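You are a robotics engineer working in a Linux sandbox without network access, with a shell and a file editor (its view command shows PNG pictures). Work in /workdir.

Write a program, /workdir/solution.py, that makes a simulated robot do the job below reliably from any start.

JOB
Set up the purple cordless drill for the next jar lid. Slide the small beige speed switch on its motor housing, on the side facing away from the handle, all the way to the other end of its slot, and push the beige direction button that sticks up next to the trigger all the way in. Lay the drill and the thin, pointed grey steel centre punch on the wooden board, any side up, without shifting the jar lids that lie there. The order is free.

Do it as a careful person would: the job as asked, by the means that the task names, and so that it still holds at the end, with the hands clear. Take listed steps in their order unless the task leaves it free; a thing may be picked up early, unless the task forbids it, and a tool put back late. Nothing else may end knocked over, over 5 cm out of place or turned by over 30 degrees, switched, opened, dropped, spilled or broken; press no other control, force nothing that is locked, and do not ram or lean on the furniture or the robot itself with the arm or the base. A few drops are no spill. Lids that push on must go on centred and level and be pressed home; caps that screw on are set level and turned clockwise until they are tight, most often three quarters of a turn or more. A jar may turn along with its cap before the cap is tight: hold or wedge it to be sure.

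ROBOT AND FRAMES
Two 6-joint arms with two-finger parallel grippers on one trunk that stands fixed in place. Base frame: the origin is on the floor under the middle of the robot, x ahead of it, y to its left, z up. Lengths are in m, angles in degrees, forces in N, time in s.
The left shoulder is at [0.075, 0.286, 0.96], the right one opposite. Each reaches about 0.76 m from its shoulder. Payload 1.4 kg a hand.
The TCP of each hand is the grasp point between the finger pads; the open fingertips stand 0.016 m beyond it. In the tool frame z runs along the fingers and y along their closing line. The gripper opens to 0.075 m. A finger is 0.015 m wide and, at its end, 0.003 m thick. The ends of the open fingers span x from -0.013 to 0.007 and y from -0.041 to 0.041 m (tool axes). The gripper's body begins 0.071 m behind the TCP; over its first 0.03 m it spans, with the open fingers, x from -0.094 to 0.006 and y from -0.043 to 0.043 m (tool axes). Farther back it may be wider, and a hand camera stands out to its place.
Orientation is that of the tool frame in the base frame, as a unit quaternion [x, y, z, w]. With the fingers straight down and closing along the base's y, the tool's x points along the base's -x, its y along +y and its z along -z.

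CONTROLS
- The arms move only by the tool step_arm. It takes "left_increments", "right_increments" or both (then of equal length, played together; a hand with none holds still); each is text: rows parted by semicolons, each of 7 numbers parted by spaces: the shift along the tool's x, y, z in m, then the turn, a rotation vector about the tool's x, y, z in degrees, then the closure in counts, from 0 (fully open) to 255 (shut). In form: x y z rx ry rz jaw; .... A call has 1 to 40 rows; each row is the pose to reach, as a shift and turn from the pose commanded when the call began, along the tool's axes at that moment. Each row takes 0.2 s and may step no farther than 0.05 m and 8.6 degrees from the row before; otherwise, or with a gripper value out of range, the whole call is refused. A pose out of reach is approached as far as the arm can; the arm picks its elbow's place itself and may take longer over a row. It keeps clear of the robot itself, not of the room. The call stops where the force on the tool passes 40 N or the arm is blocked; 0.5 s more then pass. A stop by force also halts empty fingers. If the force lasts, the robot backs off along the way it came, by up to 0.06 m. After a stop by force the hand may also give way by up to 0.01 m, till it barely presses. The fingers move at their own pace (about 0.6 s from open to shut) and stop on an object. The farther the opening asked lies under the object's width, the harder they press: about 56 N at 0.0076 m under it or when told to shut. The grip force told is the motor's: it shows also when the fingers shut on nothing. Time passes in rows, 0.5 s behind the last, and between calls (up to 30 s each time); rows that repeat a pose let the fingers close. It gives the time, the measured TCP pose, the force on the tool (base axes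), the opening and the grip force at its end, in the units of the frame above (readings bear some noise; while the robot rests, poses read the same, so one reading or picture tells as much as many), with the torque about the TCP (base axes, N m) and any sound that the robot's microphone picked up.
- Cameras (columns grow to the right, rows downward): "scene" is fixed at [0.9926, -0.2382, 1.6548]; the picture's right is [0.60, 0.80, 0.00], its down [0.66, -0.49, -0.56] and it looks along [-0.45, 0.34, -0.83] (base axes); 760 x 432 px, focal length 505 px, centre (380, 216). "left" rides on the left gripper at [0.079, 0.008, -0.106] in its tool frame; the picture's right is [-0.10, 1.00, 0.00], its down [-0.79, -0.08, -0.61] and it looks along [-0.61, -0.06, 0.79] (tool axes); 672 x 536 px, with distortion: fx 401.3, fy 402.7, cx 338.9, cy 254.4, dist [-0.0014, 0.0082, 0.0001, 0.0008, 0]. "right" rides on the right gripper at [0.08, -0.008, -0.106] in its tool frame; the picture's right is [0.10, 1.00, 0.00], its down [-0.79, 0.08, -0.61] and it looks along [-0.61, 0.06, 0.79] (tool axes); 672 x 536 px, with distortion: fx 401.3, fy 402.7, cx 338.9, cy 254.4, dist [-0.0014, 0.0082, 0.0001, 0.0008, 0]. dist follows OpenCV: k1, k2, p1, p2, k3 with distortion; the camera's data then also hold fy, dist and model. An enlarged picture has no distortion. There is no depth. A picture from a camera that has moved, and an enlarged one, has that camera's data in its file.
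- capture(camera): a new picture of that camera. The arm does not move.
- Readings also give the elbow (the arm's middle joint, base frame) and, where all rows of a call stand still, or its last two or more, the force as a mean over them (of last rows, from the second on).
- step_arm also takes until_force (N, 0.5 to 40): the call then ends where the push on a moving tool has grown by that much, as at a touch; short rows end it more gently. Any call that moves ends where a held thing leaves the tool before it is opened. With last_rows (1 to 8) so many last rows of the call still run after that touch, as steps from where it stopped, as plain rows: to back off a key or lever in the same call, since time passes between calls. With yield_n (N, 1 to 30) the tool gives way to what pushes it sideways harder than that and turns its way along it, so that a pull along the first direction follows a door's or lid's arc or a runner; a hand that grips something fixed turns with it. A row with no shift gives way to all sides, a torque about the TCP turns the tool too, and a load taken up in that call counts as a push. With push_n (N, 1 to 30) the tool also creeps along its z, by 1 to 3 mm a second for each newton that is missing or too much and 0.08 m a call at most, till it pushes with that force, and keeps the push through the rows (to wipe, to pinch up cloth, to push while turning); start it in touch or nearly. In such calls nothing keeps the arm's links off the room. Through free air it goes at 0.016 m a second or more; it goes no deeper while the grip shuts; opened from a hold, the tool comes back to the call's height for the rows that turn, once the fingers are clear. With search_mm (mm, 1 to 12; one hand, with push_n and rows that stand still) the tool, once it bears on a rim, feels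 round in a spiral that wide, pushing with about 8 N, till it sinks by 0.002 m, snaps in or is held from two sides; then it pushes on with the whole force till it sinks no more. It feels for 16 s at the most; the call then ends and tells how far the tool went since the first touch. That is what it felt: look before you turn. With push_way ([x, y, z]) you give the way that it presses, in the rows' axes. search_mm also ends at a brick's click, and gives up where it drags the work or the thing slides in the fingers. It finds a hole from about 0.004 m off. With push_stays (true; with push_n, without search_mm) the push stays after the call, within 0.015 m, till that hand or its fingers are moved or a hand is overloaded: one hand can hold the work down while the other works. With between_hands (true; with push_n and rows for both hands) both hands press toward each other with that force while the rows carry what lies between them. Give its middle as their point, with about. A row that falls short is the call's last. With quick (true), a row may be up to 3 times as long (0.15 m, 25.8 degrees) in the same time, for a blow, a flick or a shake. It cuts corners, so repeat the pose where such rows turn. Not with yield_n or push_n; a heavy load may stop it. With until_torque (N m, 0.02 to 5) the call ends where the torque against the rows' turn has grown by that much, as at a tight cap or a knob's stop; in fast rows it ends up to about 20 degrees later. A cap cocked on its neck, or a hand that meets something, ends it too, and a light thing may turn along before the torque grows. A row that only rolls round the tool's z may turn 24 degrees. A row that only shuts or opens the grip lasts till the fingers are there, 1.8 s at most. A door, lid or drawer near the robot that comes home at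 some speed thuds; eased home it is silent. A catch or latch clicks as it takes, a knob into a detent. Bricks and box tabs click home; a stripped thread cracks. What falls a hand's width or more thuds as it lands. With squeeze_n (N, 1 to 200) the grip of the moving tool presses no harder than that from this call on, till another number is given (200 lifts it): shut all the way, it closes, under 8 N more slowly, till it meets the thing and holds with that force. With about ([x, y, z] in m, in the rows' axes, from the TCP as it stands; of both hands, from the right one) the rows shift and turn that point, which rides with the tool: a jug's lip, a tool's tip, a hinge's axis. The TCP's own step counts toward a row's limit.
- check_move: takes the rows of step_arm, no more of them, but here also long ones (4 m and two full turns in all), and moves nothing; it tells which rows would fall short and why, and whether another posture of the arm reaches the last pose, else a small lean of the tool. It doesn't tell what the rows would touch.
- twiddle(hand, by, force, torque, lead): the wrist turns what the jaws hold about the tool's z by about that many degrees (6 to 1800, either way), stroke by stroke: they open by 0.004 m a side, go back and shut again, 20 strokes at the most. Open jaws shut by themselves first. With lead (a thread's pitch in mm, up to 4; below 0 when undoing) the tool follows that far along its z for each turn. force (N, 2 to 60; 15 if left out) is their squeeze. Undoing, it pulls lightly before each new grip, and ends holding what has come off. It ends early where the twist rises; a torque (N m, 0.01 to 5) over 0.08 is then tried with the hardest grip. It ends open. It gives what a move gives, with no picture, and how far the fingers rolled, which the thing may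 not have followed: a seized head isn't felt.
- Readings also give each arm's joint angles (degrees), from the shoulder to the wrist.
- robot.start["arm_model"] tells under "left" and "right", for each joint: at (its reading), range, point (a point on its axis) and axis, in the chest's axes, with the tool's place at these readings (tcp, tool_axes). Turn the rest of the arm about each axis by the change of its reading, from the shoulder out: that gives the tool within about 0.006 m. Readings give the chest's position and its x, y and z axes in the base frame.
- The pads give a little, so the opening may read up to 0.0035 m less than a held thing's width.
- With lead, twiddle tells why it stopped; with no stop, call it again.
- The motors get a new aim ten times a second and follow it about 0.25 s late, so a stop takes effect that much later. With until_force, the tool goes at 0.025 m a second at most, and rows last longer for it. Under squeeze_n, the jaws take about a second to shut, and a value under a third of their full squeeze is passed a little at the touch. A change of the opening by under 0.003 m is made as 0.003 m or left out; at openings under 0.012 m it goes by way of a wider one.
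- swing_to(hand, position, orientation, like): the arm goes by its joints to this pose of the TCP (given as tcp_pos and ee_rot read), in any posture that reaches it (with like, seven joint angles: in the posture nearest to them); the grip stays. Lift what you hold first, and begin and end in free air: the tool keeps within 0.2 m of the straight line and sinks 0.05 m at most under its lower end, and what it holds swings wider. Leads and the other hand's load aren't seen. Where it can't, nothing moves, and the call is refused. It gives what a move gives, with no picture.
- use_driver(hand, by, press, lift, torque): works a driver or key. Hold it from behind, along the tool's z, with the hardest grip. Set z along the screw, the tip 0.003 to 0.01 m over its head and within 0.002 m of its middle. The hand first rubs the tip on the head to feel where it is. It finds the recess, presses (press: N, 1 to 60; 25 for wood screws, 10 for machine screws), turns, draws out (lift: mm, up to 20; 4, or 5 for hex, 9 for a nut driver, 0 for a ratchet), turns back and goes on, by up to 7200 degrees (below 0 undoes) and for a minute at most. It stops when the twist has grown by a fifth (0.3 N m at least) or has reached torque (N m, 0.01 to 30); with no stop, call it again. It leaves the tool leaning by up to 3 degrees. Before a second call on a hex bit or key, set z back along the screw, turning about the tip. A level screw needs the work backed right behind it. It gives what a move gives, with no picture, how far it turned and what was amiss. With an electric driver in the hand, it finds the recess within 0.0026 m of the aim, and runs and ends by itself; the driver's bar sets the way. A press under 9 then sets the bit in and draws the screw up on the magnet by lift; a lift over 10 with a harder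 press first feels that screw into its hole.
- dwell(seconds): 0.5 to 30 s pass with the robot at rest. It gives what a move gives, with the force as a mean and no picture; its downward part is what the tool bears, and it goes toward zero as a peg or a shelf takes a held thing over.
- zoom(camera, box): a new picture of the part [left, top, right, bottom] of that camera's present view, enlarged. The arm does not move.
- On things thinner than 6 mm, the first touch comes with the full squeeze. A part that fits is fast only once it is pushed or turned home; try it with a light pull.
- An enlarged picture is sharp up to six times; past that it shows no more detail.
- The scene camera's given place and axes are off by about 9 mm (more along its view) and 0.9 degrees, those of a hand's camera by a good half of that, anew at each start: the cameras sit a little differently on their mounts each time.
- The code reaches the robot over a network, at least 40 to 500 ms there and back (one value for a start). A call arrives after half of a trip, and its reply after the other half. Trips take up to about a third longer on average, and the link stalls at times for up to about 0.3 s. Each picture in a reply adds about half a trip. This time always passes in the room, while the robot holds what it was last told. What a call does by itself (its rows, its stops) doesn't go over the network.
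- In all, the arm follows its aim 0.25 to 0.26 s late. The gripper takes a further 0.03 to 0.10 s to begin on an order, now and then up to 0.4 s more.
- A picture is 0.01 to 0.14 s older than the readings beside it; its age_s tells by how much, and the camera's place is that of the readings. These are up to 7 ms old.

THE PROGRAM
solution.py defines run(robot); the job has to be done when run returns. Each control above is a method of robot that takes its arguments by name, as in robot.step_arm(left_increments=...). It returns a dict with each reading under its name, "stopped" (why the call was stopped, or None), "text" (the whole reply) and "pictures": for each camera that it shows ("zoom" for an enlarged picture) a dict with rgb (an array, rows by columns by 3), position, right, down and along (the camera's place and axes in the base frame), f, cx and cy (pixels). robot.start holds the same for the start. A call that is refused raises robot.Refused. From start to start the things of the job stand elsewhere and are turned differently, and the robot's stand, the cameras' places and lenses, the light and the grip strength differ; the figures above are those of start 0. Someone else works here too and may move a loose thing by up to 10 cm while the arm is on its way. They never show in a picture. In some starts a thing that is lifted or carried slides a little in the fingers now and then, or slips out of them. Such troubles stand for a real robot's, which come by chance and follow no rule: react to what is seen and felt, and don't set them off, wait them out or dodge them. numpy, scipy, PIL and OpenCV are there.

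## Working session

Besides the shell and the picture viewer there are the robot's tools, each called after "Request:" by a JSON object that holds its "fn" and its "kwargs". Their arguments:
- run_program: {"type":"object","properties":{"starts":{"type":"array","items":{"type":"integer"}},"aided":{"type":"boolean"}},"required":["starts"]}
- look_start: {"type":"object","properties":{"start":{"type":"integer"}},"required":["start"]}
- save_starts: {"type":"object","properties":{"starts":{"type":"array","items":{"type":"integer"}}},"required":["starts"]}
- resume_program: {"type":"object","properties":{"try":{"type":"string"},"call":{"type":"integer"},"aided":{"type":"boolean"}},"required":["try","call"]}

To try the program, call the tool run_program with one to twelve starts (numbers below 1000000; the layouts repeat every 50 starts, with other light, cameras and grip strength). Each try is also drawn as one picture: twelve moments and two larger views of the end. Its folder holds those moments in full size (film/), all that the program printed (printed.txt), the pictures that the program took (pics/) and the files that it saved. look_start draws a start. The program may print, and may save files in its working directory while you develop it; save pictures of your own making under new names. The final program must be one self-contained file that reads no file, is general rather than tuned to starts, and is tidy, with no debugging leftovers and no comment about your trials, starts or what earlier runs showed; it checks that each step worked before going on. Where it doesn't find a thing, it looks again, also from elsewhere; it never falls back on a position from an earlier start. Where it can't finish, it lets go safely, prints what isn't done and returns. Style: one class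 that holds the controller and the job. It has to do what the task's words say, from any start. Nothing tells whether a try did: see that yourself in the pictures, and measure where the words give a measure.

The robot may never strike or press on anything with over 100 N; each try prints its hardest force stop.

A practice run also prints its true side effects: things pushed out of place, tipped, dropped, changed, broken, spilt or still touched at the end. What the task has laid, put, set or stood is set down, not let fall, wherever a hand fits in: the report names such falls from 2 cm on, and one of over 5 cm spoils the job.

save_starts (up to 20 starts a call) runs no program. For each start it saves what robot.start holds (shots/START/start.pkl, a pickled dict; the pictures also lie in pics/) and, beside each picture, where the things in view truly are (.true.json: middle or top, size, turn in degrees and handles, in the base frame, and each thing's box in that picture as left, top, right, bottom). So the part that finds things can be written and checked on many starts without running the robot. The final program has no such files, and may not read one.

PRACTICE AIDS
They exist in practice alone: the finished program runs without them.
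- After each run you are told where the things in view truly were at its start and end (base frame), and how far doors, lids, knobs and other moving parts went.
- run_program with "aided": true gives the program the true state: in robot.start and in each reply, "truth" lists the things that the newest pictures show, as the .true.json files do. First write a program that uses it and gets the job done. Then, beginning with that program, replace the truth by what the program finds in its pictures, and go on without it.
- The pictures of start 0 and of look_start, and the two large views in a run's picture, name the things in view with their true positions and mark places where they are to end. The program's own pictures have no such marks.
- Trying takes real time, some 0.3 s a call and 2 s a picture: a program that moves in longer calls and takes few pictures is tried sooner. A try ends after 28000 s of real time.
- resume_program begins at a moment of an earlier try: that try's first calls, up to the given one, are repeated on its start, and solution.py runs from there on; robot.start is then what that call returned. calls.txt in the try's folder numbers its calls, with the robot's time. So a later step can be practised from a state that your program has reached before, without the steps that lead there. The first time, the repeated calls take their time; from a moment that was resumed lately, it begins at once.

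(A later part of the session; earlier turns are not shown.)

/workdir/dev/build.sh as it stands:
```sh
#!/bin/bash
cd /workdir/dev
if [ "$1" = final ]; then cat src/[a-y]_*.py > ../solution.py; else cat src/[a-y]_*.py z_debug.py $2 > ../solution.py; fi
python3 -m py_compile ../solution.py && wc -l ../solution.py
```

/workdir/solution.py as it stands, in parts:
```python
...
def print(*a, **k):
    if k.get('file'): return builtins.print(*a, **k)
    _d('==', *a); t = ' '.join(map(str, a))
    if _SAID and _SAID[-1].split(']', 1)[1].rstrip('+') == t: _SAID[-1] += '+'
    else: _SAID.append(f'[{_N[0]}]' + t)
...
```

```bash
cd /workdir/dev; sed -n 290,560p src/f_plan.py
```

```text
    return ends


def on_route(route, places):
    """The stances at places on a route, which are counted in its three legs: up, across and down."""
    return np.array([np.interp(places, np.arange(4), values) for values in route.T]).T


def plan_route(scene, thing, hand, grip, first, last):
    """The lowest safe way to carry a thing from one stance to another: its cost and four stances."""
    lift, lead, swing = combinations(np.arange(0.03, 0.15, 0.012), (0, 0.15, 0.3), (0, 0.5, 1))
    risen = first + lead[:, None] * (last - first)
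    risen[:, 4] += swing * (grip.tilts[np.abs(grip.tilts - grip.hanging).argmin()] - risen[:, 4])
    over = np.tile(last, (len(lift), 1))
    risen[:, 2] = over[:, 2] = max(first[2], last[2]) + lift
    corners = np.stack(np.broadcast_arrays(first, risen, over, last), 1)
    levels = [stance[2] - grip.point[2] - thing.half_height for stance in (first, last)]
    obstacles = all_but(scene, thing)
    legs = ((np.linspace(0.25, 0.75, 3), above(obstacles, levels[0] + 0.004), 0.008),
            (np.linspace(0, 1, 11), obstacles, 0.012), (np.array([0.5]), above(obstacles, levels[1] + 0.004), 0.008))
    total = 12 * lift + 3 * lead + 0.2 * swing
    reach = np.zeros(len(lift))
    for leg, (shares, near, scale) in enumerate(legs):
        tools = tool_of(grip, corners[:, leg, None] + shares[:, None] * np.diff(corners, axis=1)[:, leg, None])
        load = moved_balls(hanging_poses(thing, grip, tools), thing.balls)
        fingers = moved_balls(tools, hand_balls(thing.held_width[1]))
        gap = np.minimum(clearance(near, load).min(-1), clearance(near, fingers))
        over_lids = clearance([scene.obstacles["lids"]], load, True).min((1, 2)) < 0
        total = total + risk(gap.min(1), scale) + over_lids
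        reach = np.maximum(reach, reach_risk(hand, tools).max(1))
    total = total + reach
    return total.min(), corners[total.argmin()]


def carry_options(scene, thing, grips, start, places):
    """For each hand and grip that can take a thing at start: the cost of bringing it to each place."""
    options = []
    for hand in HANDS:
        for grip in grips:
            taking = grip_risks(scene, thing, hand, grip, start)
            if taking.min() < HOPELESS:
                options.append(SimpleNamespace(thing=thing, hand=hand, grip=grip, start=start, goals=places.poses,
                                               cost=taking.min(), take_tilt=grip.tilts[taking.argmin()]))
    options = sorted(options, key=lambda option: option.cost)[:24]
    for option in options:
        setting, option.set_tilts = setting_risks(scene, thing, option.hand, option.grip, places)
        option.costs = CARRY_COST + option.cost + setting
    return options


def make_carry(option, index, route, load, cost):
    return SimpleNamespace(thing=option.thing, hand=option.hand, grip=option.grip, goal=option.goals[index],
                           route=route, load=load, cost=option.costs[index] + cost)


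def with_route(scene, option, index):
    """The whole carry of an option to one of its goals."""
    cost, route = plan_route(scene, option.thing, option.hand, option.grip, *route_ends(option, index))
    return make_carry(option, index, route, option.thing.weight, cost)


def best_carry(scene, thing, start, places, tries):
    """The best carry of a thing to any of the places; None if there is none."""
    ranked = [(option.costs[index], option, index) for option in carry_options(scene, thing, thing.grips, start, places)
              for index in spread_out(places.poses, option.costs, tries, 0.03)]
    best = SimpleNamespace(cost=HOPELESS)
    for least, option, index in sorted(ranked, key=lambda item: item[0])[:2 * tries]:
        if least < best.cost:
            best = min(best, with_route(scene, option, index), key=lambda carry: carry.cost)
    return best if best.cost < HOPELESS else None


def press_risks(scene, hand, drills):
    tools, costs = pressing_tools()
    return costs + approach_risk(scene, hand, drills[..., None, :, :] @ tools, 0.0, all_but(scene, DRILL_THING))


def slide_risks(scene, hand, drills, way):
    tools, costs = sliding_tools(way)
    return costs + np.maximum(*(approach_risk(scene, hand, drills[..., None, :, :] @ shift(x=way * past) @ tools, 0.0,
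                                              all_but(scene, DRILL_THING)) for past in (0.0, 0.04)))


def hold_risks(scene, hand, drills):
    return grip_risks(scene, DRILL_THING, hand, FROM_BATTERY, drills)


def plan_press(scene, drill):
    """Which hand pushes the direction button, and how."""
    costs = np.array([press_risks(scene, hand, drill) for hand in HANDS])
    hand, index = np.unravel_index(costs.argmin(), costs.shape)
    return SimpleNamespace(hand=HANDS[hand], tool=pressing_tools()[0][index], cost=costs.min())


def plan_slide(scene, drill, way):
    """Which hand holds the drill down, and how, while the other slides the switch."""
    plans = []
    tilts, slides = FROM_BATTERY.tilts, sliding_tools(way)[0]
    holds = np.array([tool_on(FROM_BATTERY, tilt) for tilt in tilts])
    for hand in HANDS:
        holder = arm_balls(OTHER[hand], drill @ holds, DRILL_THING.held_width[1])[:, None]
        sliders = [arm_balls(hand, drill @ slides @ shift(z=-back), 0.0) for back in (0, STANDOFF)]
        gap = np.min([ball_gap(holder, slider) for slider in sliders], 0)
        costs = hold_risks(scene, OTHER[hand], drill)[:, None] + slide_risks(scene, hand, drill, way)
        costs += risk(gap - 0.015, 0.015)
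        hold, slide = np.unravel_index(costs.argmin(), costs.shape)
        plans.append(SimpleNamespace(hand=hand, hold_tilt=tilts[hold], tool=slides[slide], cost=costs.min()))
    return min(plans, key=lambda plan: plan.cost)


def work_spots(scene, goals, press, slide_way):
    """The places where the drill can be worked on, each costed with that work and the way on to a goal."""
    thing = DRILL_THING
    poses, costs = (np.concatenate(both) for both in zip(*(resting_places(scene, thing, level, 0.02)
                                                           for level in (TABLE_TOP, BOARD_TOP))))

    def sliding(drills):
        return np.min([hold_risks(scene, OTHER[hand], drills).min(-1)
                       + slide_risks(scene, hand, drills, slide_way).min(-1) for hand in HANDS], 0)

    def leaving(drills):
        ways = [CARRY_COST + grip_risks(scene, thing, hand, grip, drills).min(-1)
                + setting_risks(scene, thing, hand, grip, goals)[0].min(initial=np.inf)
                for hand in HANDS for grip in thing.grips]
        return np.min(ways + [goal_risk(scene, thing, drills)], 0)

    def pressing(drills):
        return np.min([press_risks(scene, hand, drills).min(-1) for hand in HANDS], 0)

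    resting = costs
    for work in [sliding] * abs(slide_way) + [leaving] + [pressing] * press:
        costs = costs + work(poses)
        kept = costs < min(costs.min(initial=np.inf) + 12, NO_WAY)
        poses, costs, resting = poses[kept], costs[kept], resting[kept]
    spots = make_places(poses, resting)
    spots.work = costs - resting
    return spots


def plan_carries(scene, start, spots, goals, press, slide_way):
    """Where to work on a drill that lies at start, and where to leave it.

    The plan's first is the carry to the work spot and its last the carry from there to the board;
    either is None if it isn't needed. press and slide_way tell what work is left.
    """
    options = carry_options(scene, DRILL_THING, DRILL_THING.grips, start, spots)
    costs = np.min([option.costs for option in options] + [np.full(len(spots.poses), np.inf)], 0) + spots.work
    best = SimpleNamespace(spot=start, first=None, last=None, cost=NO_WAY)
    in_place = [None] if is_level(start) or not (press or slide_way) else []
    for index in in_place + spread_out(spots.poses, costs, 10, 0.06):
        plan = SimpleNamespace(spot=start, first=None, last=None, cost=0.0)
        if index is not None:
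            if costs[index] >= best.cost:
                break
            plan.first = min((with_route(scene, option, index) for option in options), key=lambda carry: carry.cost)
            plan.spot, plan.cost = plan.first.goal, plan.first.cost
        plan.cost += plan_slide(scene, plan.spot, slide_way).cost if slide_way else 0
        plan.cost += plan_press(scene, plan.spot).cost if press else 0
        last, staying = best_carry(scene, DRILL_THING, plan.spot, goals, 3), goal_risk(scene, DRILL_THING, plan.spot)
        if last is not None and last.cost < staying:
            plan.last = last
        plan.cost += plan.last.cost if plan.last else staying
        best = min(best, plan, key=lambda plan: plan.cost)
    return best


def drags(scene, work_left):
    """A few short drags of the drill by its collar, to where it is easier to take or better to leave."""
    thing, start = DRILL_THING, scene.poses["drill"]
    level, collar = float(level_under(thing, start)), shift(*COLLAR_GRIPS[0].point)
    x, y, yaw = combinations(np.arange(-0.1, 0.101, 0.02), np.arange(-0.1, 0.101, 0.02), np.arange(-45, 46, 15))
    shares = np.linspace(0, 1, 5)[:, None]
    ways = shift(shares * x, shares * y) @ start @ collar @ turn(Z, shares * yaw) @ inverse(collar)
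    resting = resting_risk(scene, thing, level, ways)
    brushing = np.maximum(resting.max(0) - resting[0], resting[-1])
    ends = make_places(ways[-1], 10 * np.hypot(x, y) + np.abs(yaw) / 30 + brushing)
    options = carry_options(scene, thing, COLLAR_GRIPS, start, ends)
    if not options:
        return []
    taking = [grip_risks(scene, thing, hand, grip, ends.poses).min(-1) for hand in HANDS for grip in thing.grips]
    after = np.minimum(CARRY_COST + 2 * np.min(taking, 0), np.inf if work_left else goal_risk(scene, thing, ends.poses))
    found = []
    for index in spread_out(ends.poses, after + np.min([option.costs for option in options], 0), 3, 0.06):
        option = min(options, key=lambda option: option.costs[index])
        found.append(make_carry(option, index, route_ends(option, index).repeat(2, 0), 0.0, 0.0))
    return found


def plan_drill(scene, press, slide_way):
    """The best plan for the drill; its first may also be a drag."""
    goals = goal_places(scene, DRILL_THING, 0.007)
    spots = work_spots(scene, goals, press, slide_way)
    best = plan_carries(scene, scene.poses["drill"], spots, goals, press, slide_way)
    if best.cost < 7 * (1 + press + abs(slide_way)) or not is_level(scene.poses["drill"]):
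        return best
    for drag in drags(scene, press or slide_way):
        plan = plan_carries(scene, drag.goal, spots, goals, press, slide_way)
        plan.first, plan.cost = drag, plan.cost + drag.cost
        best = min(best, plan, key=lambda plan: plan.cost)
    return best


def spread_out(poses, costs, count, apart):
    """The indices of the cheapest poses that differ from one another."""
    marks = np.concatenate([spot(poses), apply(poses, (0.15, 0, 0))], -1)
    costs, chosen = costs.copy(), []
    while len(chosen) < count and np.isfinite(costs.min(initial=np.inf)):
        chosen.append(costs.argmin())
        costs[length(marks - marks[chosen[-1]]) < 0.7 * apart] = np.inf
    return chosen


def plan_punch(scene, drill_plan):
    """The carry of the punch to a place on the board that the drill and the hands on it won't need."""
    area = np.zeros(MAP.shape[:2], bool)
    for pose in [drill_plan.spot] + ([drill_plan.last.goal] if drill_plan.last else []):
        if level_under(DRILL_THING, pose) == BOARD_TOP:
            area |= footprint(DRILL, pose) | discs(apply(pose, [on_handle(-0.03), (0.02, 0.09, 0)]), 0.04)
    goals = goal_places(scene, PUNCH_THING, 0.012, [prism(area, BOARD_TOP, pad=0.006)])
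    farness = np.min([length(spot(goals.poses) - arm_base(hand)) for hand in HANDS], 0)
    likely = np.argsort(goals.costs + risk(0.7 - farness, 0.03))[:1500]
    goals = make_places(goals.poses[likely], goals.costs[likely])
    carry = best_carry(scene, PUNCH_THING, scene.poses["punch"], goals, 4)
    if carry is None:
        raise RuntimeError("found no way to carry the punch")
    return carry


def plan_travel(scene, hand, start, goal, opening, other_arm):
    """Tool poses that take a free hand from start to goal: by its joints, and lifted over what is in the way."""
    shares = np.linspace(0, 1, 17)
    first, last = solve_joints(hand, np.array([start, goal]))[0]
    lift, pull = combinations((0, 0.03, 0.06, 0.1, 0.15), (0, 0.1, 0.2))
    hump = np.clip(4 * np.minimum(shares, 1 - shares), 0, 1)
    tools = joint_frames(hand, first + shares[:, None] * (last - first))[-1]
    offsets = pull[:, None, None] * (arm_base(hand) - spot(tools)) * (1, 1, 0) + lift[:, None, None] * UP
    ways = shift(*np.moveaxis(hump[:, None] * offsets, -1, 0)) @ tools
    inner = ways[:, 1:-1]
    gap = np.minimum(clearance(scene.obstacles.values(), moved_balls(inner, hand_balls(opening))),
                     ball_gap(arm_balls(hand, inner, opening), other_arm))
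    costs = (risk(gap, 0.02) + reach_risk(hand, inner)).mean(1) + 2 * lift + pull
    return np.concatenate([ways[costs.argmin(), 1:-1], goal[None]])


def parking_poses(hand, eye):
    """Tool poses beside the robot, first those in which the arm hides the least of the table from eye."""
    heading, radius = combinations(OUTWARD[hand] * np.arange(40, 116, 15), (0.24, 0.3))
    tools = shift(*arm_base(hand)[:2], 1.03) @ turn(Z, heading) @ shift(x=radius) @ FINGERS_DOWN
    shadows = on_level(eye, arm_balls(hand, tools, FULL_OPENING)[..., :3], TABLE_TOP)
    hiding = np.exp(-(length(shadows[..., :2] - (0.5, 0)) / 0.45)**4).sum(1)
    return tools[np.argsort(hiding + np.abs(np.abs(heading) - 70) / 50 + reach_risk(hand, tools))]


def poses_before_bare_table(scene, hand):
    """Tool poses in which a hand's camera sees its open fingertips against bare table, the best first."""
    x, y, heading = combinations(np.arange(0.22, 0.55, 0.04), np.arange(-0.5, 0.51, 0.04), np.arange(-90, 91, 30))
    tools = shift(x, y, 0.92) @ pointing(heading, 0)
    balls = moved_balls(tools, hand_balls(FULL_OPENING))
    behind = on_level(apply(tools, HAND_CAMERA)[:, None], balls[:, :4, :3], TABLE_TOP)
    costs = risk(distance_to(~scene.bare)[cells_of(behind)].min(1) - 0.02, 0.02) + length(spot(tools) - arm_base(hand))
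    costs += reach_risk(hand, tools) + risk(clearance(scene.obstacles.values(), balls), 0.02)
    return tools[spread_out(tools, costs, 4, 0.06)]
```

```bash
cd /workdir/dev; awk 'length>120' src/*.py; ./build.sh final; python3 -m pyflakes ../solution.py 2>&1 | head; grep -c "^class " ../solution.py; grep -n "truth\|open(\|pickle\|print(" ../solution.py; cp ../solution.py bak/final_a.py; md5sum ../solution.py
python3 - <<'E'
import os,re,random,collections
R=[(int(n[:3]),int(n.split('start')[1])) for n in os.listdir('/workdir/runs') if 'start' in n]
used={s for _,s in R}
c=collections.Counter(s%50 for r,s in R if r>=25 and r not in (28,29))
print([l for l in range(50) if c[l]==0],[l for l in range(50) if c[l]==1])
random.seed()
pick=lambda l: next(n for n in iter(lambda:random.randrange(100,19999)*50+l,None) if n not in used)
L=list(range(50)); random.shuffle(L); print([pick(l) for l in L])
E
```

```text
1804 ../solution.py
python3.13: No module named pyflakes
1
894:def footprint(parts, pose):
911:            "board": prism(footprint(BOARD, scene.board), BOARD_TOP),
913:            "drill": prism(footprint(body, drill), drill[2, 3] + DRILL_HALF_HEIGHT),
914:            "drill bit": prism(footprint([BIT], drill), drill[2, 3] + 0.004),
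915:            "punch": prism(footprint(PUNCH, punch), punch[2, 3] + PUNCH_HALF_HEIGHT)}
940:    shaded = distance_to(footprint(DRILL, drill) | footprint(BOARD, board)) < 0.025
1288:            area |= footprint(DRILL, pose) | discs(apply(pose, [on_handle(-0.03), (0.02, 0.09, 0)]), 0.04)
1793:                print(f"Trouble: {trouble}.")
1800:        print("Not done: " + ", ".join(undone) + "." if undone else "The job is done.")
98326de7adbe63904b6412afdd7c5f83  ../solution.py
[35, 36, 37, 39, 40] [0, 1, 3, 6, 7, 11, 18, 19, 21, 25, 27, 28, 29, 30, 31, 32, 33, 34, 38, 42, 43, 44, 45, 46, 47, 48, 49]
[888279, 269328, 302023, 954746, 268811, 69369, 41312, 838121, 419243, 282634, 540655, 77236, 914892, 819733, 572856, 56094, 466203, 373568, 889020, 9864, 347763, 736510, 859924, 81326, 749565, 522997, 303909, 131275, 617590, 797102, 423308, 413130, 890145, 606037, 343101, 396167, 531735, 706022, 886804, 684416, 680339, 951031, 463749, 835750, 631698, 151782, 494788, 291077, 324791, 493957]
```

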